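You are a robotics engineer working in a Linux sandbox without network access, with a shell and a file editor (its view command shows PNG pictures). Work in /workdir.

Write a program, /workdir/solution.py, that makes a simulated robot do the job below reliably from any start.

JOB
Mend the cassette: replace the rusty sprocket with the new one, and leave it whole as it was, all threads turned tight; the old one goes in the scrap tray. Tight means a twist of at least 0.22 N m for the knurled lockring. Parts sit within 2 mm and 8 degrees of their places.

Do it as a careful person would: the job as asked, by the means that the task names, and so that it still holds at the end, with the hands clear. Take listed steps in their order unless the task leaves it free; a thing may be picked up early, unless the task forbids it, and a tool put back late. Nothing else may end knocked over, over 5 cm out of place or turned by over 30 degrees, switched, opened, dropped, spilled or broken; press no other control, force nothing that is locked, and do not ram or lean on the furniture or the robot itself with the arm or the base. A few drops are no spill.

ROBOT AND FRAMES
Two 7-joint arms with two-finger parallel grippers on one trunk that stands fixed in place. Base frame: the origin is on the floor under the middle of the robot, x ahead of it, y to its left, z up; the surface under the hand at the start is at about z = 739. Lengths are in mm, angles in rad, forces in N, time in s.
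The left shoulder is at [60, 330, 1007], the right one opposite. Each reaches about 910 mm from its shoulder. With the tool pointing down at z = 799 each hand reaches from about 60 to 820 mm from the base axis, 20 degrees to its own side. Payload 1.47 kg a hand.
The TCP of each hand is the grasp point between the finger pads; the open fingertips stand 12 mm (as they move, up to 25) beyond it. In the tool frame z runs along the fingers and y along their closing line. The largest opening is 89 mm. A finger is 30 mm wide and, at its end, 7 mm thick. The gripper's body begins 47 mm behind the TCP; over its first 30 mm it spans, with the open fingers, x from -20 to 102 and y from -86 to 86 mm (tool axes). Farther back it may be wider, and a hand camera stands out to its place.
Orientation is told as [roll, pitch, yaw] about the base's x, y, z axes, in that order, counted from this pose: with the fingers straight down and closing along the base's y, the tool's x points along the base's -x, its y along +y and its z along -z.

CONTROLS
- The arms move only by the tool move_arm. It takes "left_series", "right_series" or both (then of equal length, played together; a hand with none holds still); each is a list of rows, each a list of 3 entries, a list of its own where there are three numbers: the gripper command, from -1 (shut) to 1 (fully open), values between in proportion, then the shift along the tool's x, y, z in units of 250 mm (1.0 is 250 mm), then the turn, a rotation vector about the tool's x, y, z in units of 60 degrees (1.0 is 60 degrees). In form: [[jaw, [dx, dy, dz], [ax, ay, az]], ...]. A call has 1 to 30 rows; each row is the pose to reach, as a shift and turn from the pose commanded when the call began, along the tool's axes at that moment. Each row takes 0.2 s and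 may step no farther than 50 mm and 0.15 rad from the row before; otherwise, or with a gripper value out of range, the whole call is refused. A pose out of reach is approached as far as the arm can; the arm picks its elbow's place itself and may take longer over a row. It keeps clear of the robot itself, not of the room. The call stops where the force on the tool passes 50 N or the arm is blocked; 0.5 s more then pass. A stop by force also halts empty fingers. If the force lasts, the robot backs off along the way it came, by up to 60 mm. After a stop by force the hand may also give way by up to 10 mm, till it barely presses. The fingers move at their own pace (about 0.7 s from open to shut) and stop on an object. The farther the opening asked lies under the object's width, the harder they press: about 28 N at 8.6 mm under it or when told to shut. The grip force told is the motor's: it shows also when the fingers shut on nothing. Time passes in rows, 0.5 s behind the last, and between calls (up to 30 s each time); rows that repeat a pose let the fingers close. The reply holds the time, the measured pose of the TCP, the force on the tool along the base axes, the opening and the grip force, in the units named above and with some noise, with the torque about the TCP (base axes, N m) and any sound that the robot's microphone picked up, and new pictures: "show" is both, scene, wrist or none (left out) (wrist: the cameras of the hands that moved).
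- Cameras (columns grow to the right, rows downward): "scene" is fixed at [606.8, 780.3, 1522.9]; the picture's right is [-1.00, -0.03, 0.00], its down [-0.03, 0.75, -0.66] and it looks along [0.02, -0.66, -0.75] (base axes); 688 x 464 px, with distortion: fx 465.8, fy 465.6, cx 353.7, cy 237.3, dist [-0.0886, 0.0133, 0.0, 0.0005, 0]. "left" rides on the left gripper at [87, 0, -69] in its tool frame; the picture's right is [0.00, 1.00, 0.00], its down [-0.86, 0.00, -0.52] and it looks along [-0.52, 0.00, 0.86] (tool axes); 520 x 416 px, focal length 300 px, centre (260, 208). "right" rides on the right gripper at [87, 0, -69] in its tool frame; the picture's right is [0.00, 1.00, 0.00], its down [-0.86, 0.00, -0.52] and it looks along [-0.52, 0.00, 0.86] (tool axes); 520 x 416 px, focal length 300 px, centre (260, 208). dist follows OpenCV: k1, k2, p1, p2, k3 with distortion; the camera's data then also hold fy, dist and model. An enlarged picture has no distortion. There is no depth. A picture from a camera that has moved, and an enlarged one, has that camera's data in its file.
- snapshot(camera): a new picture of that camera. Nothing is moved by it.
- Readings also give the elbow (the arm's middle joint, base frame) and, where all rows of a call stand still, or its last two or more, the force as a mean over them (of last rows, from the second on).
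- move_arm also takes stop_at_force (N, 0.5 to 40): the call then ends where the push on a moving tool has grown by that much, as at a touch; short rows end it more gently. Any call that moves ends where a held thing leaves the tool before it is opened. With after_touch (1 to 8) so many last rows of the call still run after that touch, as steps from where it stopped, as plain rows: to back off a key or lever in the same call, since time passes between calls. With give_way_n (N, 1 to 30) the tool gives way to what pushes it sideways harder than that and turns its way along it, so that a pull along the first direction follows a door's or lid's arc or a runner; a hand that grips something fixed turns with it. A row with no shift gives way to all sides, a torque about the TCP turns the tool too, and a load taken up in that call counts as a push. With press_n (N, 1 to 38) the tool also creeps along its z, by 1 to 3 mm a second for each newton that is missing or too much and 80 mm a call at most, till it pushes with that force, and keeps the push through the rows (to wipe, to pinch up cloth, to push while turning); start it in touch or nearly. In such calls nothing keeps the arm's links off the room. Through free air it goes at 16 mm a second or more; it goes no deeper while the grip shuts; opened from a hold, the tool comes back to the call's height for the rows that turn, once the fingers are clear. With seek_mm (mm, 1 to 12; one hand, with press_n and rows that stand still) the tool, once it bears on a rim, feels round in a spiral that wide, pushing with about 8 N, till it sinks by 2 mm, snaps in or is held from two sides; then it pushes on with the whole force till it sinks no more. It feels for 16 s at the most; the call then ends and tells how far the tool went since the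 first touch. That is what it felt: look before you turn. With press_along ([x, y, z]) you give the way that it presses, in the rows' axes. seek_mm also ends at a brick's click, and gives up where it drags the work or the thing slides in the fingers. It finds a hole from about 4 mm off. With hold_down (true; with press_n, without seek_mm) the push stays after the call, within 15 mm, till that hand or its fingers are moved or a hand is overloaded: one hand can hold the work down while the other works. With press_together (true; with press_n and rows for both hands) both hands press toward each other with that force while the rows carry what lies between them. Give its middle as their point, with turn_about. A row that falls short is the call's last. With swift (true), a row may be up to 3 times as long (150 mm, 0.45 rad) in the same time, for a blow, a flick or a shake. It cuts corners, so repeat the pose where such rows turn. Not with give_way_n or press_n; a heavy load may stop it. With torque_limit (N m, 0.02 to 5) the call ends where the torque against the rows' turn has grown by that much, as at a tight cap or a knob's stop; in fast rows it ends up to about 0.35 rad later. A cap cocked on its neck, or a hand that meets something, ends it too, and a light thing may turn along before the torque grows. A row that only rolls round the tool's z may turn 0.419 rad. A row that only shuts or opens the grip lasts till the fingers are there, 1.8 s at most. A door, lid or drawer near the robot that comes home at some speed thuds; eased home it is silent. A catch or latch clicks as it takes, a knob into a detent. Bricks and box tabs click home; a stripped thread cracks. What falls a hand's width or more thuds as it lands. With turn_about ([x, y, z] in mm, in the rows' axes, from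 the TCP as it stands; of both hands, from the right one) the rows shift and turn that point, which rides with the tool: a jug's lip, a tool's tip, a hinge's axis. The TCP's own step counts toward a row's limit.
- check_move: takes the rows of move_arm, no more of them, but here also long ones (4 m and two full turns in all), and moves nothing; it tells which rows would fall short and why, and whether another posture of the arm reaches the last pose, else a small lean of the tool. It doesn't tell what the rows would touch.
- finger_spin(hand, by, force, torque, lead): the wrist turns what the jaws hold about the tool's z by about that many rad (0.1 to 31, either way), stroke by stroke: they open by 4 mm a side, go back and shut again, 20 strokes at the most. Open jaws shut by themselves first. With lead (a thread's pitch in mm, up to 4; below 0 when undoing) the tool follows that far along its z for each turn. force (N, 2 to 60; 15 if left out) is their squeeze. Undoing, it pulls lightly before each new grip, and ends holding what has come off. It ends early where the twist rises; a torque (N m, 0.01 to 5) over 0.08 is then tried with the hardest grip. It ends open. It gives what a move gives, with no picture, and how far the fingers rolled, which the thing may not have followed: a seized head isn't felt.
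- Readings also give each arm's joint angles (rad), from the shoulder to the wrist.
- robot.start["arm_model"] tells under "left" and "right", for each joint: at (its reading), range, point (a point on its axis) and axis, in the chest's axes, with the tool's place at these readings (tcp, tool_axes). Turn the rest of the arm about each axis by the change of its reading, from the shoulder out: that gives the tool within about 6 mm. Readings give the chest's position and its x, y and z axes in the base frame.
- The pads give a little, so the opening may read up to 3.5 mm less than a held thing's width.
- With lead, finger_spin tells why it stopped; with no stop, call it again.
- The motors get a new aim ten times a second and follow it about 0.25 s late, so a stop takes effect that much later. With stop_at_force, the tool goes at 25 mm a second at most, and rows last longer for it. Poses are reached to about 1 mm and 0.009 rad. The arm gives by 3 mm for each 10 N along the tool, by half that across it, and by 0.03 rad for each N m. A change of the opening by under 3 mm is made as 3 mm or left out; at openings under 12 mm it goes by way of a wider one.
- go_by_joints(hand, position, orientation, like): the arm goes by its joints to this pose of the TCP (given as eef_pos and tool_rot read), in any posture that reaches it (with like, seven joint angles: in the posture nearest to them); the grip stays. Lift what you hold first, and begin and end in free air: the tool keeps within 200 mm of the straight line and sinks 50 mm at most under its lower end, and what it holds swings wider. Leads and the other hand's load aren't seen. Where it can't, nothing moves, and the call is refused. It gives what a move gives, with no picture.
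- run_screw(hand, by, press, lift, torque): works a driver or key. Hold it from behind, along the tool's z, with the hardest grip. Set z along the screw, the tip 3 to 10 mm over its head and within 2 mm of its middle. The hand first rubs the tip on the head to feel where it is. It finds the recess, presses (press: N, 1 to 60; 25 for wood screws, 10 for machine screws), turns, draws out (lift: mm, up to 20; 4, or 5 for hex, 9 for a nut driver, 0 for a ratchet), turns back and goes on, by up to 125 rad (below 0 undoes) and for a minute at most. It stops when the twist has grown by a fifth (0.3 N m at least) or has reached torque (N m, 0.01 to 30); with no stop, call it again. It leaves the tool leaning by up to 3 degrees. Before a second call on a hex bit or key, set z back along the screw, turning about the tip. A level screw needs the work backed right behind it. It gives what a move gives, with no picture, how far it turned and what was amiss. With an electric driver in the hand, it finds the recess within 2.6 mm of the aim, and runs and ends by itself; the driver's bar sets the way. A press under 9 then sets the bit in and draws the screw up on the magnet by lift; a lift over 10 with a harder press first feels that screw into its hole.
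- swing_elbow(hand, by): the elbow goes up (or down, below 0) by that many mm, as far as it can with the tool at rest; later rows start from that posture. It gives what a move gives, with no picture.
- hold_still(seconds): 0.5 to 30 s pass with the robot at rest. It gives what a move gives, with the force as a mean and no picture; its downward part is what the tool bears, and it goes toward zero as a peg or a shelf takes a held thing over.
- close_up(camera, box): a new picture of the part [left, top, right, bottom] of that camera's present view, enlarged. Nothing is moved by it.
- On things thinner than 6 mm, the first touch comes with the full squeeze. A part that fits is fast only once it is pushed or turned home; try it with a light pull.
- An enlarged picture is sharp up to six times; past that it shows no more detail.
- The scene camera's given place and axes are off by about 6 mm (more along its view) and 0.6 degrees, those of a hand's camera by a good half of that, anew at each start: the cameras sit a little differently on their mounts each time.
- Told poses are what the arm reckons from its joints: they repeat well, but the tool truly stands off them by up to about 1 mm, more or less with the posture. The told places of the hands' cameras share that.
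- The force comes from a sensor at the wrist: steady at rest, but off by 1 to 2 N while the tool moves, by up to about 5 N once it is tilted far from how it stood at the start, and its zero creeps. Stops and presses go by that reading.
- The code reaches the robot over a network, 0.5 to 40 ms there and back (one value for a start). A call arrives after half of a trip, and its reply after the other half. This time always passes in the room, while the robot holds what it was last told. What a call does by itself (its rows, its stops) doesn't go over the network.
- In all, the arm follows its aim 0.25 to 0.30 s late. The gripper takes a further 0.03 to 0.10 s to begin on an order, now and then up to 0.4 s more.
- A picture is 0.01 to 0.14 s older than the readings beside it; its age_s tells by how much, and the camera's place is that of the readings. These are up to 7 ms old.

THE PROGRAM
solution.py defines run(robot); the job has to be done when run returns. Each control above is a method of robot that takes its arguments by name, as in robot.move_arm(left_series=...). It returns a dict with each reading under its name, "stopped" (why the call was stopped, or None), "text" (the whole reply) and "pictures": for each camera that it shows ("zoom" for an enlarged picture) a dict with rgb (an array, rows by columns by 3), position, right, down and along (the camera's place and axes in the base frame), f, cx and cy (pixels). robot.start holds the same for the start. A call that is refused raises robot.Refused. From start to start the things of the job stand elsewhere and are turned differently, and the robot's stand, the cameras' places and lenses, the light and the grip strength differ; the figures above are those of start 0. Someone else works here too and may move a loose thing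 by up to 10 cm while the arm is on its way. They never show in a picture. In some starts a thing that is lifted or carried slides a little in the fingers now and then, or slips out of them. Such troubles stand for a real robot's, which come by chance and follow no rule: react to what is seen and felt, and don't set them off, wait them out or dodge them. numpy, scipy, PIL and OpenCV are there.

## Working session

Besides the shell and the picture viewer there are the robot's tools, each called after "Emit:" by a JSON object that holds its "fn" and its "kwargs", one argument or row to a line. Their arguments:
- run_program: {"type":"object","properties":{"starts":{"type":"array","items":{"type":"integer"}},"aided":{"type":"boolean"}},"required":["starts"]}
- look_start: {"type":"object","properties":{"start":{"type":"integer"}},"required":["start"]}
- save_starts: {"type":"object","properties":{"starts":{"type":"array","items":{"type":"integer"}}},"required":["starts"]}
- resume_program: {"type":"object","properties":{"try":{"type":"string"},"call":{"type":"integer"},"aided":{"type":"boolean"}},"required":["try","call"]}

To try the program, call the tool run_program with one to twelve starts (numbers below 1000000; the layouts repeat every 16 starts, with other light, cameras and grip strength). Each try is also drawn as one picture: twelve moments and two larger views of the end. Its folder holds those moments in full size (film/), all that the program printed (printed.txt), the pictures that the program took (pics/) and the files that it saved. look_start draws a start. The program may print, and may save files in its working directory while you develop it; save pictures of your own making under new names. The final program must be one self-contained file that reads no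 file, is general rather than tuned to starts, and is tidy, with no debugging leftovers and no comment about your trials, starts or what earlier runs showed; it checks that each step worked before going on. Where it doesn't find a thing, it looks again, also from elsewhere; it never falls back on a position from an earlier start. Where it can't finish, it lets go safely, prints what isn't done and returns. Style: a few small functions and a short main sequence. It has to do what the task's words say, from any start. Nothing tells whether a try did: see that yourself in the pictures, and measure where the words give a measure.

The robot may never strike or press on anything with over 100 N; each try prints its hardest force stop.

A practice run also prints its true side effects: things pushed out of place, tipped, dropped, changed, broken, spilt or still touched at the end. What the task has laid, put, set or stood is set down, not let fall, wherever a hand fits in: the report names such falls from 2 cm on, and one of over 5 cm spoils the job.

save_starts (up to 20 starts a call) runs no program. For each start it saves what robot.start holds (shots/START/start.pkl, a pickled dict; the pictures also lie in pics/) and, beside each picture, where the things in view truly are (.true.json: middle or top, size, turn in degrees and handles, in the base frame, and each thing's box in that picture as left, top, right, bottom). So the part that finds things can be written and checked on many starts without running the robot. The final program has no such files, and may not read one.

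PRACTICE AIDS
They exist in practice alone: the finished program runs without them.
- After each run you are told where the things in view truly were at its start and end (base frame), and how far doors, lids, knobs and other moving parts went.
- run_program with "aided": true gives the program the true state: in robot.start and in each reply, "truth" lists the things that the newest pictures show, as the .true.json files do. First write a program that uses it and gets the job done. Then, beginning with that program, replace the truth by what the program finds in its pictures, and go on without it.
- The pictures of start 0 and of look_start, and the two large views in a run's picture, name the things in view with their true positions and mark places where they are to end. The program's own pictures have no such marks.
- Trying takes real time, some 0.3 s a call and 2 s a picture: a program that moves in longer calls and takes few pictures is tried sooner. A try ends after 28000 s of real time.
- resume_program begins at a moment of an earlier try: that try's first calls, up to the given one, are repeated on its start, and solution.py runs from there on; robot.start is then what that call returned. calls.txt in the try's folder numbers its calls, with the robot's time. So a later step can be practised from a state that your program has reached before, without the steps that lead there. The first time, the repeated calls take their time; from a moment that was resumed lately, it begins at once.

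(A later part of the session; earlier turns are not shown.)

Emit:
{"fn": "run_program", "kwargs": {
  "starts": [3,15,12],
  "aided": true
}}

```text
start 3: the program ran to its end; ended at 46 s after 23 calls; force stops 0; side effects: none; picture: runs/023_start3/film.png
truly, at the start (base frame, mm): riveted sprocket cluster middle [687.0, 69.0, 803.0], turned -101.0 degrees; sixteen tooth sprocket middle [688.0, 69.0, 811.0], turned -101.0 degrees; new sprocket middle [716.0, 410.0, 753.0], turned -51.0 degrees; thirteen tooth sprocket middle [688.0, 69.0, 821.0], turned -101.0 degrees; twelve tooth sprocket middle [688.0, 69.0, 826.0], turned -101.0 degrees; knurled lockring middle [687.0, 69.0, 829.0], turned -101.0 degrees; rusty sprocket middle [688.0, 69.0, 816.0], turned -101.0 degrees; scrap top [670.0, -109.0, 738.0], turned -127.0 degrees; scrap tray middle [670.0, -109.0, 748.0], turned -127.0 degrees; red towel middle [799.0, 608.0, 750.0], its own corners [[825.0, 544.0, 735.0], [893.0, 607.0, 735.0], [716.0, 652.0, 735.0], [705.0, 491.0, 735.0]], 35% lying open
truly, at the end (base frame, mm): riveted sprocket cluster middle [687.0, 69.0, 803.0], turned -101.0 degrees; sixteen tooth sprocket middle [688.0, 69.0, 811.0], turned -101.0 degrees; new sprocket middle [716.0, 410.0, 753.0], turned -51.0 degrees; thirteen tooth sprocket middle [688.0, 69.0, 821.0], turned -101.0 degrees; twelve tooth sprocket middle [688.0, 69.0, 826.0], turned -101.0 degrees; knurled lockring middle [687.0, 69.0, 829.0], turned -101.0 degrees; rusty sprocket middle [688.0, 69.0, 816.0], turned -101.0 degrees; scrap top [670.0, -109.0, 738.0], turned -127.0 degrees; scrap tray middle [670.0, -109.0, 748.0], turned -127.0 degrees; cassette stand middle [687.0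, 69.0, 782.0], turned -101.0 degrees; club jersey middle [705.0, -433.0, 770.0], its own corners (two of the hem, then the upper outer ends) [[627.0, -413.0, 736.0], [705.0, -410.0, 736.0], [702.0, -533.0, 735.0], [660.0, -350.0, 737.0]], the middle of its top edge [785.0, -503.0, 736.0], 17% lying open; cassette leaflet middle [964.0, 21.0, 867.0], turned -108.0 degrees
unfold 9.0 [ 550.1  199.6 1020.3] 90 [ 0.2  0.1  0.1  1.8 -0.   1.3 -1.3]
near 11.9 [399.  219.3 829.8] 90 [ 0.2 -0.1  0.1  2.6  0.   0.6 -1.3]
left 18.1 [499.1 600.4 898.2] 115 [-0.2  0.2 -0.4  2.   0.1  1.  -1.8]
hub 22.7 [589.6 284.2 899.1] 10 [ 0.   0.3  0.1  1.9 -0.   1.  -2.9]
True
spun 26.6 [589.2 283.4 899.2] -35 [ 0.7  0.3 -0.6  1.9  0.2  1.   2.5]
hub 34.2 [699.9  80.5 889.8] 10 [ 0.3  0.9  0.2  0.9 -0.1  1.3 -2.5]
True
spun 38.2 [698.8  79.3 888.7] -35 [ 0.7  1.  -0.7  0.9  0.6  1.4  2.7]
tray 46.3 [ 639.7 -150.1  880.8] 140 [ 0.8  0.9 -0.2  1.1  0.2  0.9 -0.1]

start 15: the program ran to its end; ended at 44 s after 23 calls; force stops 0; side effects: none; picture: runs/023_start15/film.png
truly, at the start (base frame, mm): riveted sprocket cluster middle [645.0, 159.0, 814.0], turned -77.0 degrees; sixteen tooth sprocket middle [645.0, 159.0, 822.0], turned -77.0 degrees; new sprocket middle [528.0, 472.0, 766.0], turned -27.0 degrees; thirteen tooth sprocket middle [645.0, 159.0, 832.0], turned -77.0 degrees; twelve tooth sprocket middle [645.0, 159.0, 837.0], turned -77.0 degrees; knurled lockring middle [645.0, 159.0, 840.0], turned 95.0 degrees; rusty sprocket middle [645.0, 159.0, 827.0], turned -77.0 degrees; scrap top [720.0, -75.0, 752.0], turned -62.0 degrees; sprocket board middle [593.0, 399.0, 758.0], turned -77.0 degrees; cassette stand middle [645.0, 159.0, 794.0], turned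 -77.0 degrees; red towel middle [524.0, 696.0, 764.0], its own corners [[574.0, 648.0, 749.0], [609.0, 734.0, 749.0], [430.0, 702.0, 749.0], [486.0, 551.0, 749.0]], 35% lying open
truly, at the end (base frame, mm): riveted sprocket cluster middle [645.0, 159.0, 814.0], turned -77.0 degrees; sixteen tooth sprocket middle [645.0, 159.0, 822.0], turned -77.0 degrees; new sprocket middle [528.0, 472.0, 766.0], turned -27.0 degrees; thirteen tooth sprocket middle [645.0, 159.0, 832.0], turned -77.0 degrees; twelve tooth sprocket middle [645.0, 159.0, 837.0], turned -77.0 degrees; knurled lockring middle [645.0, 159.0, 840.0], turned 95.0 degrees; rusty sprocket middle [645.0, 159.0, 827.0], turned -77.0 degrees; scrap top [720.0, -75.0, 752.0], turned -62.0 degrees; scrap tray middle [720.0, -75.0, 764.0], turned -62.0 degrees; club jersey middle [869.0, -291.0, 784.0], its own corners (two of the hem, then the upper outer ends) [[790.0, -305.0, 750.0], [860.0, -270.0, 750.0], [908.0, -383.0, 749.0], [794.0, -234.0, 751.0]], the middle of its top edge [971.0, -321.0, 750.0], 17% lying open; cassette stand middle [645.0, 159.0, 794.0], turned -77.0 degrees; cassette leaflet middle [905.0, 180.0, 881.0], turned -65.0 degrees
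unfold 8.8 [ 549.9  199.8 1020.5] 90 [ 0.3  0.1 -0.   1.8  0.   1.3 -1.3]
near 11.8 [399.9 220.5 829.5] 90 [ 0.3 -0.1  0.   2.6  0.   0.6 -1.3]
left 17.8 [500.3 600.4 899.4] 115 [-0.2  0.2 -0.4  2.   0.1  1.  -1.8]
hub 22.2 [590.  284.4 899.9] 10 [ 0.1  0.3  0.   1.9 -0.   1.  -2.9]
True
spun 26.1 [590.  284.  899.4] -35 [ 0.7  0.3 -0.6  1.9  0.2  1.   2.5]
hub 33.5 [700.1  80.2 889.5] 10 [ 0.3  0.9  0.2  1.  -0.2  1.3 -2.5]
True
spun 37.4 [700.4  79.9 889.6] -35 [ 0.7  1.  -0.7  0.9  0.6  1.4  2.7]
tray 43.8 [ 640.  -149.3  879.4] 140 [ 0.8  0.9 -0.2  1.1  0.2  0.9 -0.1]

start 12: the program ran to its end; ended at 43 s after 23 calls; force stops 0; side effects: none; picture: runs/023_start12/film.png
truly, at the start (base frame, mm): riveted sprocket cluster middle [689.0, 109.0, 796.0], turned -84.0 degrees; sixteen tooth sprocket middle [689.0, 109.0, 804.0], turned -84.0 degrees; new sprocket middle [610.0, 440.0, 750.0], turned -34.0 degrees; thirteen tooth sprocket middle [689.0, 109.0, 813.0], turned -84.0 degrees; twelve tooth sprocket middle [689.0, 109.0, 818.0], turned -84.0 degrees; knurled lockring middle [689.0, 109.0, 820.0], turned -84.0 degrees; rusty sprocket middle [689.0, 109.0, 808.0], turned -84.0 degrees; scrap top [678.0, -76.0, 736.0], turned -76.0 degrees; sprocket board middle [667.0, 353.0, 742.0], turned -84.0 degrees; cassette stand middle [689.0, 109.0, 776.0], turned -84.0 degrees; scrap tray middle [678.0, -76.0, 747.0], turned -76.0 degrees
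truly, at the end (base frame, mm): riveted sprocket cluster middle [689.0, 109.0, 796.0], turned -84.0 degrees; sixteen tooth sprocket middle [689.0, 109.0, 804.0], turned -84.0 degrees; new sprocket middle [610.0, 440.0, 750.0], turned -34.0 degrees; thirteen tooth sprocket middle [689.0, 109.0, 813.0], turned -84.0 degrees; twelve tooth sprocket middle [689.0, 109.0, 818.0], turned -84.0 degrees; knurled lockring middle [689.0, 109.0, 820.0], turned -84.0 degrees; rusty sprocket middle [689.0, 109.0, 808.0], turned -84.0 degrees; scrap top [678.0, -76.0, 736.0], turned -76.0 degrees; scrap tray middle [678.0, -76.0, 747.0], turned -76.0 degrees; cassette stand middle [689.0, 109.0, 776.0], turned -84.0 degrees; club jersey middle [856.0, -365.0, 767.0], its own corners (two of the hem, then the upper outer ends) [[775.0, -370.0, 733.0], [848.0, -343.0, 733.0], [883.0, -461.0, 733.0], [787.0, -300.0, 735.0]], the middle of its top edge [953.0, -408.0, 733.0], 17% lying open; cassette leaflet middle [938.0, 108.0, 864.0], turned -90.0 degrees
unfold 6.3 [ 550.1  199.7 1019.1] 90 [ 0.2  0.1  0.   1.8 -0.   1.3 -1.3]
near 9.3 [399.7 221.  830.6] 90 [ 0.3 -0.1  0.1  2.6  0.   0.6 -1.3]
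left 15.3 [499.9 600.4 901.8] 115 [-0.2  0.2 -0.4  2.   0.1  1.  -1.8]
hub 19.8 [589.9 284.5 901. ] 10 [ 0.1  0.3  0.   1.9 -0.   1.  -2.9]
True
spun 23.7 [589.6 284.5 900.8] -35 [ 0.7  0.3 -0.6  1.9  0.2  1.   2.5]
hub 31.1 [700.   80.6 890.5] 10 [ 0.3  0.9  0.2  0.9 -0.1  1.3 -2.5]
True
spun 35.0 [699.4  80.3 891. ] -35 [ 0.7  1.  -0.7  0.9  0.6  1.4  2.7]
tray 42.9 [ 639.9 -149.   880.3] 140 [ 0.8  0.9 -0.2  1.1  0.2  0.9 -0.1]
```

```bash
cd /workdir && wc -l src/*.py && cat src/a_head.py src/b_shapes.py src/c_vision.py
```

```text
   74 src/a_head.py
   68 src/b_shapes.py
  171 src/c_vision.py
  125 src/d_arm.py
  237 src/e_job.py
  302 src/f_hand.py
   43 src/x_survey.py
   25 src/z_dbg.py
 1045 total
"""Mend the cassette: swap the rusty sprocket for the new one and tighten the lockring again.

The left arm does the job. Its hand camera finds each part by fitting the part's edges to a
picture; heights are checked by touch. Lengths are in mm, angles in rad, forces in N.
"""
from dataclasses import dataclass
from functools import partial

import cv2
import numpy as np
from scipy.optimize import least_squares
from scipy.spatial.transform import Rotation

DEG = np.pi / 180
UP = np.array([0.0, 0.0, 1.0])
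FINGERS_DOWN = np.diag([-1.0, 1.0, -1.0])


class Trouble(Exception):
    """A step did not work."""


# ---------------------------------------------------------------- geometry

def turn(vector):
    return Rotation.from_rotvec(vector).as_matrix()


def wrap(angle, period=2 * np.pi):
    return (angle + period / 2) % period - period / 2


def heading(angle):
    return np.stack([np.cos(angle), np.sin(angle), np.zeros_like(angle)], -1)


def bearing(vector):
    return np.arctan2(vector[1], vector[0])


@dataclass
class Pose:
    p: np.ndarray
    R: np.ndarray

    def __matmul__(self, other):
        return Pose(self.p + self.R @ other.p, self.R @ other.R)

    def inverse(self):
        return Pose(-self.R.T @ self.p, self.R.T)

    def apply(self, points):
        return self.p + points @ self.R.T

    def moved(self, shift, rotation=(0, 0, 0)):
        return Pose(self.p + shift, turn(rotation) @ self.R)

    @property
    def yaw(self):
        return np.arctan2(-self.R[0, 1], self.R[1, 1])

    @property
    def tilt(self):
        return np.arccos(min(1.0, abs(self.R[2, 2])))


def level(position, yaw=0.0):
    return Pose(np.array(position, float), turn(yaw * UP))


def downward(position, yaw, pitch=0.0):
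    return Pose(np.array(position, float), turn(yaw * UP) @ turn([0, pitch, 0]) @ FINGERS_DOWN)


# ---------------------------------------------------------------- shapes
# Nominal sizes; the common scale of the parts is measured at each start.

ANGLES = np.arange(0, 360, 0.25) * DEG
MARK_ANGLE = 12.5 * DEG         # of the yellow mark, from the tooth gap that is a sprocket's x axis
SPROCKET, SPACER, LOCKRING = 1.7, 3.22, 10.0        # thicknesses
PITCH = SPROCKET + SPACER
BASE_TOP, FIRST_SEAT, LOCKRING_SEAT, SPLINE_TOP, NOSE_TOP = 17.8, 81.66, 90.3, 93.2, 96.0       # over the table


class Plate:
    """A flat body between two heights, with its outer and inner radius at each of ANGLES."""

    def __init__(self, outer, inner, bottom, thickness, spacing=0.8):
        self.outer, self.inner = outer + 0 * ANGLES, inner + 0 * ANGLES
        self.bottom, self.top = bottom, bottom + thickness
        rims = [self.trace(radius, spacing) for radius in (self.outer, self.inner) if radius.any()]
        self.points, self.tangents = (np.vstack(column) for column in zip(*rims))

    @staticmethod
    def trace(radius, spacing):
        points = heading(ANGLES) * radius[:, None]
        steps = (np.roll(points, -1, 0) - np.roll(points, 1, 0)) / 2
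        lengths = np.linalg.norm(steps, axis=1)
        picked = np.unique(np.cumsum(lengths) // spacing, return_index=True)[1]
        return points[picked], (steps / lengths[:, None])[picked]

    def hides(self, points, eye):
        hidden = np.zeros(len(points), bool)
        for z in np.linspace(self.bottom, self.top, 4):
            cut = points + (eye - points) * (z - points[:, 2:]) / (eye[2] - points[:, 2:])
            radius = np.hypot(cut[:, 0], cut[:, 1])
            index = np.round(np.arctan2(cut[:, 1], cut[:, 0]) / ANGLES[1]).astype(int)
            hidden |= (z > points[:, 2] + 0.1) & (radius < self.outer[index]) & (radius >= self.inner[index])
        return hidden


def sprocket(teeth, bottom=0.0):
    phase = np.abs(wrap(ANGLES * teeth)) / (2 * np.pi)
    outer = 6.35 / np.sin(np.pi / teeth) + np.interp(
        phase, [0, 0.1, 0.15, 0.25, 0.385, 0.5], [-3.75, -3.45, -3.05, -1.45, 1.5, 2.0])
    groove = (np.abs(wrap(ANGLES - 27.5 * DEG, 40 * DEG)) < 10 * DEG) & (np.abs(ANGLES - MARK_ANGLE) > 15 * DEG)
    return [Plate(outer, np.where(groove, 17.55, 16.6) * (bottom == 0), bottom, SPROCKET)]


def spacer(bottom=0.0):
    return [Plate(20.82, 17.6 * (bottom == 0), bottom + 0.35, SPACER - 0.7)]


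def lockring(bottom=0.0):
    return [Plate(14.5, 11.9, bottom + 0.4, 3.4), Plate(20.25, 11.9, bottom + 3.8, 6.0)]


def bare_stand():
    base = 1 / np.maximum(np.abs(np.cos(ANGLES)) / 69.6, np.abs(np.sin(ANGLES)) / 59.6)
    plates = [Plate(base, 0, 0, BASE_TOP, 1.5), Plate(16.1, 14.9, FIRST_SEAT, NOSE_TOP - FIRST_SEAT)]
    for row, teeth in enumerate((16, 18, 21, 24), 1):
        plates += sprocket(teeth, FIRST_SEAT - row * PITCH)
    return plates + spacer(FIRST_SEAT - SPACER)


def visible_edges(shape, eye):
    points = np.vstack([plate.points + z * UP for plate in shape for z in (plate.bottom, plate.top)])
    tangents = np.vstack([plate.tangents for plate in shape for _ in range(2)])
    seen = ~np.any([plate.hides(points, eye) for plate in shape], axis=0)
    return points[seen], tangents[seen]


# ---------------------------------------------------------------- vision

def sample(image, uv):
    uv = (uv - 0.5).astype(np.float32)
    return cv2.remap(image, uv[..., 0], uv[..., 1], cv2.INTER_LINEAR, borderMode=cv2.BORDER_REPLICATE)


def edge_field(image):
    """The direction of the edges as cosine and sine of the doubled angle, fading out where there is none."""
    gx, gy = (cv2.Scharr(image, cv2.CV_32F, *order) for order in ((1, 0), (0, 1)))
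    xx, yy, xy = ((a * b).sum(2) for a, b in ((gx, gx), (gy, gy), (gx, gy)))
    noise = 8 * np.percentile((xx + yy)[xx + yy > 0], 25) + 0.003
    return np.dstack([yy - xx, -2 * xy]) / (xx + yy + np.float32(noise))[..., None]


class View:
    """A picture of the hand camera, with the camera's true pose and the scale of the parts."""

    def __init__(self, picture, mount, scale):
        self.told = Pose(np.array(picture["position"], float),
                         np.column_stack([picture["right"], picture["down"], picture["along"]]))
        self.camera, self.scale = self.told @ mount, scale
        self.f, self.centre = picture["f"], np.array([picture["cx"], picture["cy"]])
        self.image = np.log(cv2.GaussianBlur(np.float32(picture["rgb"]), (0, 0), 1.0) + 20)
        self.field = edge_field(self.image)

    def project(self, points, camera=None):
        local = (camera or self.camera).inverse().apply(points)
        return self.centre + self.f * local[..., :2] / np.maximum(local[..., 2:], 1)

    def shows(self, uv):
        return np.all((uv > 2) & (uv < np.array(self.image.shape[1::-1]) - 2), -1)

    def pixel_size(self, position):
        return self.camera.inverse().apply(position)[2] / self.f

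    def nearer(self, pose, share):
        return pose.moved(share * (self.camera.p - pose.p))

    def flatten(self, plane, half, cell):
        """The picture laid onto a plane, and which of its cells the picture covers."""
        steps = np.arange(-half, half + 1) * cell
        x, y = np.meshgrid(steps, steps)
        uv = self.project(plane.apply(np.dstack([x, y, 0 * x])))
        blur = max(0.5 * cell / self.pixel_size(plane.p), 0.3)
        return sample(cv2.GaussianBlur(self.image, (0, 0), blur), uv), self.shows(uv)

    def edges(self, shape, pose):
        points, tangents = visible_edges(shape, pose.inverse().apply(self.camera.p) / self.scale)
        return points * self.scale, tangents

    def search(self, shape, guess, radius, turns=(0.0,)):
        """The best score and pose of the shape, shifted in the plane of the guess and turned in it."""
        size = max(plate.outer.max() for plate in shape) * self.scale
        plane = guess @ level(max(plate.top for plate in shape) * self.scale * UP)
        cell = max(0.35, 0.7 * self.pixel_size(plane.p), (radius + size) / 350)
        half, reach = int((size + 12) / cell), int(radius / cell)
        flat, covered = self.flatten(plane, half + reach, cell)
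        field = edge_field(flat) * covered[..., None]
        eye, results = plane.inverse().apply(self.camera.p), []
        for angle in turns:
            pose = guess @ level((0, 0, 0), angle)
            points, tangents = self.edges(shape, pose)
            points = (plane.inverse() @ pose).apply(points)
            cells = np.round((eye + (points - eye) * eye[2] / (eye[2] - points[:, 2:])) / cell).astype(int)
            inside = np.abs(cells).max(1) <= half
            doubled = heading(2 * (np.arctan2(tangents[:, 1], tangents[:, 0]) + angle))
            template = np.zeros((2 * half + 1, 2 * half + 1, 2), np.float32)
            np.add.at(template, (half + cells[inside, 1], half + cells[inside, 0]), doubled[inside, :2])
            _, score, _, (i, j) = cv2.minMaxLoc(cv2.matchTemplate(field, template / len(points), cv2.TM_CCORR))
            results.append((score, pose.moved(plane.R @ [(i - reach) * cell, (j - reach) * cell, 0])))
        return max(results, key=lambda result: result[0])

    def outline(self, shape, pose):
        """The shape's edge points in view, their places in the picture and their directions there."""
        points, tangents = self.edges(shape, pose)
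        uv = self.project(pose.apply(points))
        along = self.project(pose.apply(points + 0.1 * tangents)) - uv
        along /= np.linalg.norm(along, axis=1, keepdims=True)
        shown = self.shows(uv)
        return points[shown], uv[shown], along[shown]

    def match(self, shape, pose, reach):
        """Pairs each edge point with the nearest clear edge; gives the misfit as a function of the poses."""
        points, uv, along = self.outline(shape, pose)
        normals = along[:, ::-1] * [1, -1]
        offsets = np.linspace(-1, 1, 41) * max(2.0, reach / self.pixel_size(pose.apply(points.mean(0))))
        line = uv[:, None] + offsets[:, None] * normals[:, None]
        ahead, behind = (np.exp(sample(self.image, line + side * normals[:, None])) for side in (1, -1))
        contrast = np.linalg.norm((ahead - behind) / ahead.mean(1, keepdims=True), axis=2)
        peaks = contrast * (contrast >= cv2.dilate(contrast, np.ones((1, 7))))
        peaks[:, [0, -1]] = 0
        merit = peaks / (peaks + 0.06) * (1 - 0.5 * np.linspace(-1, 1, 41) ** 2)
        found = uv + offsets[merit.argmax(1), None] * normals
        weighted = normals * merit.max(1)[:, None]

        def misfit(at, camera=None, growth=1.0):
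            return ((self.project(at.apply(points * growth), camera) - found) * weighted).sum(1)
        return misfit

    def refine(self, shape, pose, rise=0.05, tilt=0.0005):
        """Fits the pose to the edges; rise and tilt tell how far its height and lean may be off."""
        spread = np.array([20, 20, rise, tilt, tilt, 0.1])
        x = np.zeros(6)

        def posed(x):
            return pose.moved(*np.split(x * spread, 2))
        for reach in (1.2, 0.8, 0.5, 0.4):
            misfit = self.match(shape, posed(x), reach)
            x = least_squares(lambda x: np.r_[soften(misfit(posed(x))), 3 * x], x, max_nfev=12).x
        return posed(x)

    def score(self, shape, pose):
        """How well the shape's edges show, from 0 to 1."""
        _, uv, along = self.outline(shape, pose)
        doubled = heading(2 * np.arctan2(along[:, 1], along[:, 0]))[:, :2]
        return (sample(self.field, uv[None])[0] * doubled).sum() / len(self.edges(shape, pose)[0])


def best(results):
    return max(results, key=lambda result: result[0])


def soften(misfit):
    return misfit / np.sqrt(1 + np.abs(misfit) / 0.7)


def find_rectangle(view, z, colour):
    """The pose of the squarest hand-sized patch of this colour that shows whole at this height, or None."""
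    plane, half, cell = level((*view.camera.p[:2], z)), 330, 1.5
    flat, covered = view.flatten(plane, half, cell)
    inner = cv2.erode(np.uint8(covered), np.ones((5, 5)))
    record, found = 0.85, None
    for threshold in np.arange(0.1, 1.3, 0.05):
        mask = cv2.morphologyEx(np.uint8(covered & (flat @ colour > threshold)), cv2.MORPH_OPEN, np.ones((3, 3)))
        for contour in cv2.findContours(mask, cv2.RETR_EXTERNAL, cv2.CHAIN_APPROX_SIMPLE)[0]:
            (i, j), (a, b), angle = cv2.minAreaRect(contour)
            if (95 < min(a, b) * cell and max(a, b) * cell < 175 and cv2.contourArea(contour) > 0.3 * a * b
                    and inner[contour[..., 1], contour[..., 0]].all()):
                squareness = cv2.contourArea(cv2.convexHull(contour)) / (a * b)
                if squareness > record:
                    record = squareness
                    found = plane @ level(((i - half) * cell, (j - half) * cell, 0), (angle + 90 * (b > a)) * DEG)
    log('rectangle', record, found and found.p)  #dbg
    return found


def find_free_spot(view, wish, stand):
    """The place nearest to the wished one where the table is bare and the hand clears the stand."""
    half, cell = 130, 2.0
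    flat, covered = view.flatten(level(wish), half, cell)
    rough = cv2.morphologyEx(cv2.GaussianBlur(flat, (0, 0), 0.7), cv2.MORPH_GRADIENT, np.ones((3, 3))).max(2) > 0.16
    room = cell * cv2.distanceTransform(np.uint8(covered & ~rough), cv2.DIST_L2, 5)
    y, x = np.mgrid[-half:half + 1, -half:half + 1] * cell
    distance = np.hypot(wish[0] + x - stand[0], wish[1] + y - stand[1])
    spot = np.argmax(10 * np.minimum(np.minimum(room, distance - 100), 62) - distance - 0.3 * np.hypot(x, y))
    log('spot', x.flat[spot], y.flat[spot], room.flat[spot])  #dbg
    return wish + (x.flat[spot], y.flat[spot], 0)


def turn_to_mark(view, pose, teeth):
    """The sprocket's pose turned by whole teeth to agree with its yellow mark; None if no mark shows."""
    angles = np.arange(teeth) * 2 * np.pi / teeth
    patch = [heading(angles + MARK_ANGLE + side * DEG) * radius + SPROCKET * UP
             for side in (-5, 0, 5) for radius in (18.0, 18.8, 19.5)]
    colours = sample(view.image, view.project(pose.apply(np.array(patch) * view.scale))).mean(0)
    yellow = colours @ [0.5, 0.5, -1]
    log('   mark', np.sort(yellow - np.median(yellow))[-2:], yellow.argmax())  #dbg
    return pose @ level((0, 0, 0), angles[yellow.argmax()]) if yellow.max() > np.median(yellow) + 0.15 else None
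```

```bash
cd /workdir && cat src/d_arm.py src/e_job.py
```

```text
# ---------------------------------------------------------------- arm

SHOULDER = np.array([60.0, 330, 1007])
OPEN_POSTURE = [0, 0.4, 0, 1.3, 0, 1.3, -1.3]       # joint angles with room to all sides
PICTURE_CENTRE = np.array([260, 208])
HAND_CAMERA = Pose(np.array([87.0, 0, -69]), np.array([[0, -0.856, -0.517], [1, 0, 0], [0, -0.517, 0.856]]))


def tip_length(opening):
    """How far the fingertips stand beyond the TCP; they swing forward as they shut."""
    return np.sqrt(55 ** 2 - (opening / 2 - 9) ** 2) - 30.04


def reachable(tool):
    x, y, z = tool.apply(-247 * UP) - SHOULDER
    return np.hypot(np.hypot(x, y) - 76 * abs(tool.R[2, 2]), z) < 645


def within_reach(tool):
    while not reachable(tool):
        tool = tool.moved(-2 * heading(bearing(tool.p - SHOULDER)))
    return tool


class Arm:
    """One arm with its camera, moved in the base frame."""

    def __init__(self, robot, side):
        self.robot, self.side = robot, side
        self.read(robot.hold_still(seconds=0.5))
        self.aim, self.opening = self.pose, 89
        self.mount, self.scale = level((0, 0, 0)), 1.0

    def read(self, reply):
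        position, rpy, self.width, self.force, self.torque = (
            np.array(reply[f"{self.side}_{name}"], float)
            for name in ("eef_pos", "tool_rot", "width", "wrist_force", "torque"))
        self.pose = Pose(position, Rotation.from_euler("xyz", rpy).as_matrix() @ FINGERS_DOWN)
        self.reply = reply  #dbg

    def follow(self, steps, **options):
        """Runs through shifts and turns in the tool's axes; tells whether it got to the end."""
        rows = [[self.opening / 44.5 - 1, list(shift / 250), list(rotation / (60 * DEG))] for shift, rotation in steps]
        reply = self.robot.move_arm(**{f"{self.side}_series": rows}, **options)
        self.read(reply)
        note(self, options)  #dbg
        arrived = not reply["stopped"] and "out of reach" not in reply["text"]
        self.aim = self.aim @ Pose(steps[-1][0], turn(steps[-1][1]))
        if not arrived or "press_n" in options:
            self.aim = self.pose
        if "left the tool" in str(reply["stopped"]):
            raise Trouble("the part slipped out of the fingers")
        return arrived

    def move(self, goal, step=45, swing=0.14, rest=0, **options):
        """Moves the tool straight to the goal; tells whether it got there without a stop."""
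        while True:
            way = self.aim.inverse() @ goal
            rotation = Rotation.from_matrix(way.R).as_rotvec()
            count = int(max(np.linalg.norm(way.p) / step, np.linalg.norm(rotation) / swing)) + 1
            shares = np.minimum(np.arange(1, count + rest + 1) / count, 1)[:30]
            arrived = self.follow([(way.p * share, rotation * share) for share in shares], **options)
            if shares[-1] == 1 or not arrived:
                return arrived

    def unfold(self, goal):
        """Goes to the goal in a posture far from the ends of the joints, where the arm can."""
        rpy = Rotation.from_matrix(goal.R @ FINGERS_DOWN).as_euler("xyz")
        try:
            self.read(self.robot.go_by_joints(hand=self.side, position=list(goal.p), orientation=list(rpy),
                                              like=OPEN_POSTURE))
            note(self, 'by joints')  #dbg
            self.aim = self.pose
        except self.robot.Refused as refusal:
            print("No change of posture:", refusal)

    def lift(self, height, **options):
        return self.move(self.aim.moved(height * UP), **options)

    def spin(self, angle, swing=0.4, **options):
        """Rolls the wrist, anticlockwise as seen from above."""
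        shares = np.linspace(0, 0.5, int(abs(angle) / 2 / swing) + 2)[1:]
        return all(self.follow([(0 * UP, -angle * share * UP) for share in shares], **options) for _ in range(2))

    def set_opening(self, opening):
        self.opening = min(float(opening), 89)
        self.move(self.aim)

    def settle(self, goal, across=0.5, along=1.5):
        """Goes to the goal and corrects what the readings show to be left."""
        self.move(goal, step=25, rest=2)
        for gain in (0.9, 0.6, 0.8, 0.5, 0.7, 0.4):
            shift, rotation = goal.p - self.pose.p, Rotation.from_matrix(goal.R @ self.pose.R.T).as_rotvec()
            if np.all(np.abs(shift) <= (across, across, along)) and np.abs(rotation).max() < 0.6 * DEG:
                break
            self.move(self.aim.moved(gain * np.clip(shift, -4, 4), gain * rotation), rest=1)
        if np.linalg.norm(goal.p - self.pose.p) > 3:
            raise Trouble("the hand does not get to where it has to be")

    def touch_down(self, depth, force=3, step=1.0):
        """Sinks until the tool meets something; tells whether it did."""
        return not self.lift(-depth, step=step, stop_at_force=force)

    def feel_height(self, depth, push=1.2):
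        """The height at which the fingertips bear on something."""
        if not self.touch_down(depth):
            raise Trouble("the fingers met nothing where a surface should be")
        self.lift(-push, rest=2)
        log('   felt', self.pose.p[2] - tip_length(self.width), self.force)  #dbg
        return self.pose.p[2] - tip_length(self.width)

    def view(self, target=None, size=0):
        """A picture, enlarged to this half size round the target where one is given."""
        if target is None:
            picture = self.robot.snapshot(camera=self.side)["pictures"][self.side]
        else:
            x, y, z = (self.pose @ HAND_CAMERA @ self.mount).inverse().apply(target)
            half = np.clip(size * 300 / z / 208, 1 / 6, 1) * PICTURE_CENTRE
            middle = np.clip(PICTURE_CENTRE + 300 / z * np.array([x, y]), half, 2 * PICTURE_CENTRE - half)
            box = [int(round(value)) for value in (*(middle - half), *(middle + half))]
            picture = self.robot.close_up(camera=self.side, box=box)["pictures"]["zoom"]
        keep(self, picture)  #dbg
        return View(picture, self.mount, self.scale)


# ---------------------------------------------------------------- the bench and what is on it

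WORK_YAW = 90 * DEG             # the wrist turns freely to both sides from here
GRIP_STEP = 22.5 * DEG          # parts sit squarely between the pads at these steps from their x axis
STROKE = 14 * GRIP_STEP         # of the wrist on the lockring
LOOKOUTS = [(x, y) for x in (650, 400) for y in (-100, 100, 300, 500)]
RED = np.array([1.0, -1.0, 0.0])


@dataclass(eq=False)
class Part:
    name: str
    shape: object               # gives its plates for a height of its underside
    width: float                # between the pads
    thickness: float
    reach: float                # of the fingertips below its underside, in a grip
    teeth: int = 0
    support: "Part" = None      # the ring on which a sprocket is parked, so that the pads get round its edge
    pose: Pose = None           # of the middle of its underside, where it was last known to be
    place: str = "hub"          # or "peg", "parked", "astray", "tray"

    def turns(self, span=14.0):
        return np.arange(-span, span + 0.1, 2.8) * DEG if self.teeth else (0.0,)


def sprocket_part(name, teeth, **more):
    return Part(name, partial(sprocket, teeth), 2.9 + 4.02 * teeth, SPROCKET, 2.1, teeth, **more)


class Bench:
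    """Knows where things are, and looks for them."""

    def __init__(self, arm):
        self.arm = arm
        self.lockring = Part("lockring", lockring, 39.9, LOCKRING, -4.8)
        lower, upper = (Part(f"{which} spacer", spacer, 40.6, SPACER, -0.2) for which in ("lower", "upper"))
        self.rusty = sprocket_part("rusty sprocket", 14)
        self.new = sprocket_part("new sprocket", 14, support=lower, place="peg")
        self.stack = [self.rusty, lower, sprocket_part("13 tooth sprocket", 13, support=upper), upper,
                      sprocket_part("12 tooth sprocket", 12, support=self.lockring), self.lockring]
        self.parts = self.stack + [self.new]
        self.stand, self.tray = level((600, 150, 739)), None
        self.held = None        # the pose of the carried part in the tool's frame

    def height(self, nominal):
        return self.stand.p[2] + nominal * self.arm.scale

    def on_axis(self, nominal):
        return self.stand.moved(nominal * self.arm.scale * UP)

    def off_axis(self, position):
        return np.linalg.norm((position - self.stand.p)[:2])

    def seat(self, part):
        """The nominal height of the part's underside on the hub."""
        below = self.stack[:self.stack.index(part)] if part in self.stack else self.stack
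        return LOCKRING_SEAT if part is self.lockring else FIRST_SEAT + sum(other.thickness for other in below)

    def cassette(self):
        return bare_stand() + [plate for part in self.stack for plate in part.shape(self.seat(part))]

    def travel(self, goal):
        """Takes the tool to the goal over the top of everything."""
        arm, clear = self.arm, self.height(100) + 45
        yaws = np.array([arm.aim.yaw, goal.yaw]) % (2 * np.pi)
        if np.linalg.norm((goal.p - arm.aim.p)[:2]) > 40 or np.ptp(yaws) > 1:
            if arm.aim.p[2] < clear - 5:
                arm.lift(clear - arm.aim.p[2])
            above = within_reach(goal.moved(max(clear - goal.p[2], 0) * UP))
            if np.ptp(yaws) > 2.7:
                arm.move(within_reach(downward((arm.aim.p + above.p) / 2, yaws.mean())))
            if not arm.move(above):
                arm.unfold(above)
        arm.move(goal, rest=2)
        if np.linalg.norm(arm.aim.p - arm.pose.p) > 2.5:
            arm.aim = arm.pose

    def lookout(self, spot):
        tool = downward((0, 0, 0), WORK_YAW, 24 * DEG)
        return within_reach(tool.moved((*spot[:2], self.height(0) + 340) - tool.apply(HAND_CAMERA.p)))

    def lookouts(self, near):
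        """Pictures of the table from above, the nearest to this place first."""
        for spot in [near] + sorted(LOOKOUTS, key=lambda spot: np.linalg.norm((spot - near[:2]) * (2, 1))):
            self.travel(self.lookout(spot))
            yield self.arm.view()

    def free_spot(self):
        wish = self.stand.p - 170 * heading(bearing(self.stand.p))
        return find_free_spot(next(self.lookouts(wish)), wish, self.stand.p)

    def find_tray(self):
        for view in self.lookouts((self.tray or self.stand).p):
            tray = find_rectangle(view, self.height(0) + 28, RED)
            if tray:
                self.tray = level((*tray.p[:2], self.height(0) + 4))
                return
        raise Trouble("the scrap tray is nowhere to be seen")

    def find_stand(self):
        """Finds the cassette by its largest sprocket, and then which way round it stands."""
        shape, largest = self.cassette(), sprocket(24, FIRST_SEAT - 4 * PITCH)
        for view in self.lookouts(self.stand.p):
            score, pose = best(view.search(largest, level((*view.camera.p[:2], self.height(rise))), 170,
                                           np.arange(0, 15, 3) * DEG) for rise in range(-30, 21, 10))
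            if score < 0.25:
                continue
            view = self.arm.view(pose.p + 60 * UP, 85)
            _, pose = best(view.search(largest, view.nearer(pose, share / 100), 8) for share in range(-4, 5))
            pose = view.refine(largest, pose, rise=20)
            turned = [pose @ level((0, 0, 0), tooth * 15 * DEG) for tooth in range(24)]
            score, pose = best((view.score(shape, pose), pose) for pose in turned)
            log('find_stand', _, np.sort([view.score(shape, p) for p in turned])[-3:], pose.p, pose.yaw / DEG)  #dbg
            if score > 0.3:
                self.stand = level((*pose.p[:2], self.height(0)), pose.yaw)
                return
        raise Trouble("the stand is nowhere to be seen")

    def sight_stand(self, yaw, rises=(0,)):
        """Hovers over the hub and measures where it stands now; gives the picture and the fitted pose."""
        shape = self.cassette()
        for _ in range(3):
            self.travel(within_reach(downward(self.on_axis(NOSE_TOP).p + 65 * UP, yaw)))
            view = self.arm.view(self.on_axis(70).p, 58)
            _, pose = best(view.search(shape, self.stand.moved(rise * UP), 25, (-0.04, 0, 0.04)) for rise in rises)
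            pose = view.refine(shape, pose, rise=0.05 + np.ptp(rises))
            log('stand', _, view.score(shape, pose), pose.p, pose.yaw / DEG)  #dbg
            if view.score(shape, pose) > 0.3:
                self.stand = level((*pose.p[:2], self.height(0)), pose.yaw)
                return view, pose
            self.find_stand()
        raise Trouble("the cassette does not show clearly")

    def calibrate(self, shots):
        """Finds how the camera sits on the hand from pictures taken while the wrist turned over the hub."""
        def posed(x):
            return self.stand.moved((x[0], x[1], 0), x[2] * DEG * UP), Pose(x[3:6], turn(x[6:] * DEG))

        def misfits(x):
            stand, mount = posed(x)
            return np.concatenate([soften(misfit(stand, view.told @ mount, self.arm.scale)) for view, misfit in shots]
                                  + [100 * HAND_CAMERA.R[2:] @ x[6:]])
        x = least_squares(misfits, np.zeros(9)).x
        log('calibrated', x, np.abs(misfits(x)).mean(), self.arm.scale * 100)  #dbg
        self.stand, self.arm.mount = posed(x)

    def survey(self):
        """Finds the things, and measures the table's height, the parts' scale and the camera's mount."""
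        arm, shots = self.arm, []
        arm.unfold(downward((550, 200, 1020), WORK_YAW))
        self.find_stand()
        self.travel(downward(self.free_spot() + 45 * UP, WORK_YAW))
        table = self.stand.p[2] = arm.feel_height(65)
        for yaw in (10, 130, 250, 90):
            view, seen = self.sight_stand(yaw * DEG, range(-20, 13, 4))
            shots.append((view, view.match(self.cassette(), seen, 0.5)))
        arm.scale = (view.camera.p[2] - table) / (view.camera.p[2] - seen.p[2])
        self.calibrate(shots)
        arm.set_opening(45 * arm.scale)
        arm.settle(downward(self.on_axis(NOSE_TOP).p + 33 * UP, WORK_YAW))
        scale = (arm.feel_height(22) - table) / SPLINE_TOP
        arm.lift(15)
        if abs(scale - arm.scale) > 0.05:
            raise Trouble("the cassette is not as high as it looks")
        arm.scale, arm.opening = scale, 89
        self.calibrate(shots)
        self.find(self.new)
        self.find_tray()

    def grip_yaw(self, part, attempt=0):
        """Keeps the wrist near its middle, and the hand away from the stand beside a fallen part."""
        pose = part.pose
        if part.place != "astray":
            yaw = WORK_YAW + wrap(pose.yaw - self.stand.yaw) / 2.5
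        else:
            yaw = bearing(self.stand.p - pose.p) if 30 < self.off_axis(pose.p) < 170 else WORK_YAW
            if pose.tilt > 10 * DEG:
                yaw += wrap(bearing(pose.R[:, 2]) - yaw, np.pi)
            yaw += (0, 0, 45, -45, 90, 0)[attempt % 6] * DEG
        yaw = np.clip(yaw % (2 * np.pi), 20 * DEG, 320 * DEG)
        return yaw + wrap(pose.yaw - yaw, GRIP_STEP)

    def sight(self, part):
        """Hovers over where a loose part is thought to be and measures its pose; tells whether it is there."""
        for _ in range(3):
            before, yaw = part.pose.p, self.grip_yaw(part)
            z = max(before[2] + 68, self.height(100) + 45 if self.off_axis(before) < 150 else 0)
            self.travel(within_reach(downward((*before[:2], z), yaw) @ level((-30 if self.held else 0, 0, 0))))
            pose = recognise(self.arm.view(before, 45), part)
            if not pose:
                return False
            part.pose = pose
            if np.linalg.norm(pose.p - before) < 12 and abs(self.grip_yaw(part) - yaw) < 1:
                break
        return True

    def taken(self, part):
        """Whether another part of the same kind is known to be just where this one seems to be."""
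        return any(other is not part and other.teeth == part.teeth and other.pose and other.place != "hub"
                   and np.linalg.norm((other.pose.p - part.pose.p)[:2]) < 12 for other in self.parts)

    def find(self, part):
        """Looks for a part where it was last, then all over the table."""
        last = (part.pose or self.stand).p
        if part.place == "astray":
            part.pose = self.on_axis(SPLINE_TOP) if self.off_axis(last) < 70 else None
        if part.pose and self.sight(part):
            return
        for view in self.lookouts(last):
            guesses = [level((view.camera.p[0] + x, view.camera.p[1] + y, self.height(0)))
                       for x in (-90, 90) for y in (-90, 90)]
            finds = [best(view.search(part.shape(), guess.moved(z * UP), 95, part.turns()[::2]) for z in (2, 16))
                     for guess in guesses]
            for score, part.pose in sorted(finds, key=lambda found: -found[0])[:3]:
                log('scan', score, part.pose.p)  #dbg
                if score > 0.25 and not self.taken(part) and self.sight(part) and not self.taken(part):
                    return
        part.pose = level(last)
        raise Trouble(f"the {part.name} is nowhere to be seen")


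def recognise(view, part):
    """The pose of a part that shows near its supposed place, or None."""
    shape, flat = part.shape(), level(part.pose.p, part.pose.yaw)
    leans = [0.3 * heading(side) for side in np.arange(0, 360, 45) * DEG]
    for rises, tilts in (((0,), [0 * UP]), (range(-18, 19, 6), [0 * UP]), ((-10, 0, 10), leans)):
        _, pose = best(view.search(shape, flat.moved(rise * UP, tilt), 25, part.turns()) for rise in rises for tilt in tilts)
        for _ in range(2):
            pose = view.refine(shape, pose, rise=5, tilt=0.15)
        log('sight', part.name, view.score(shape, pose), pose.p, pose.p - part.pose.p, pose.yaw / DEG, pose.tilt / DEG)  #dbg
        if view.score(shape, pose) > 0.4:
            if pose.tilt < 3 * DEG:
                pose = level(pose.p, pose.yaw)
            return part.teeth and turn_to_mark(view, pose, part.teeth) or pose
    return None
```

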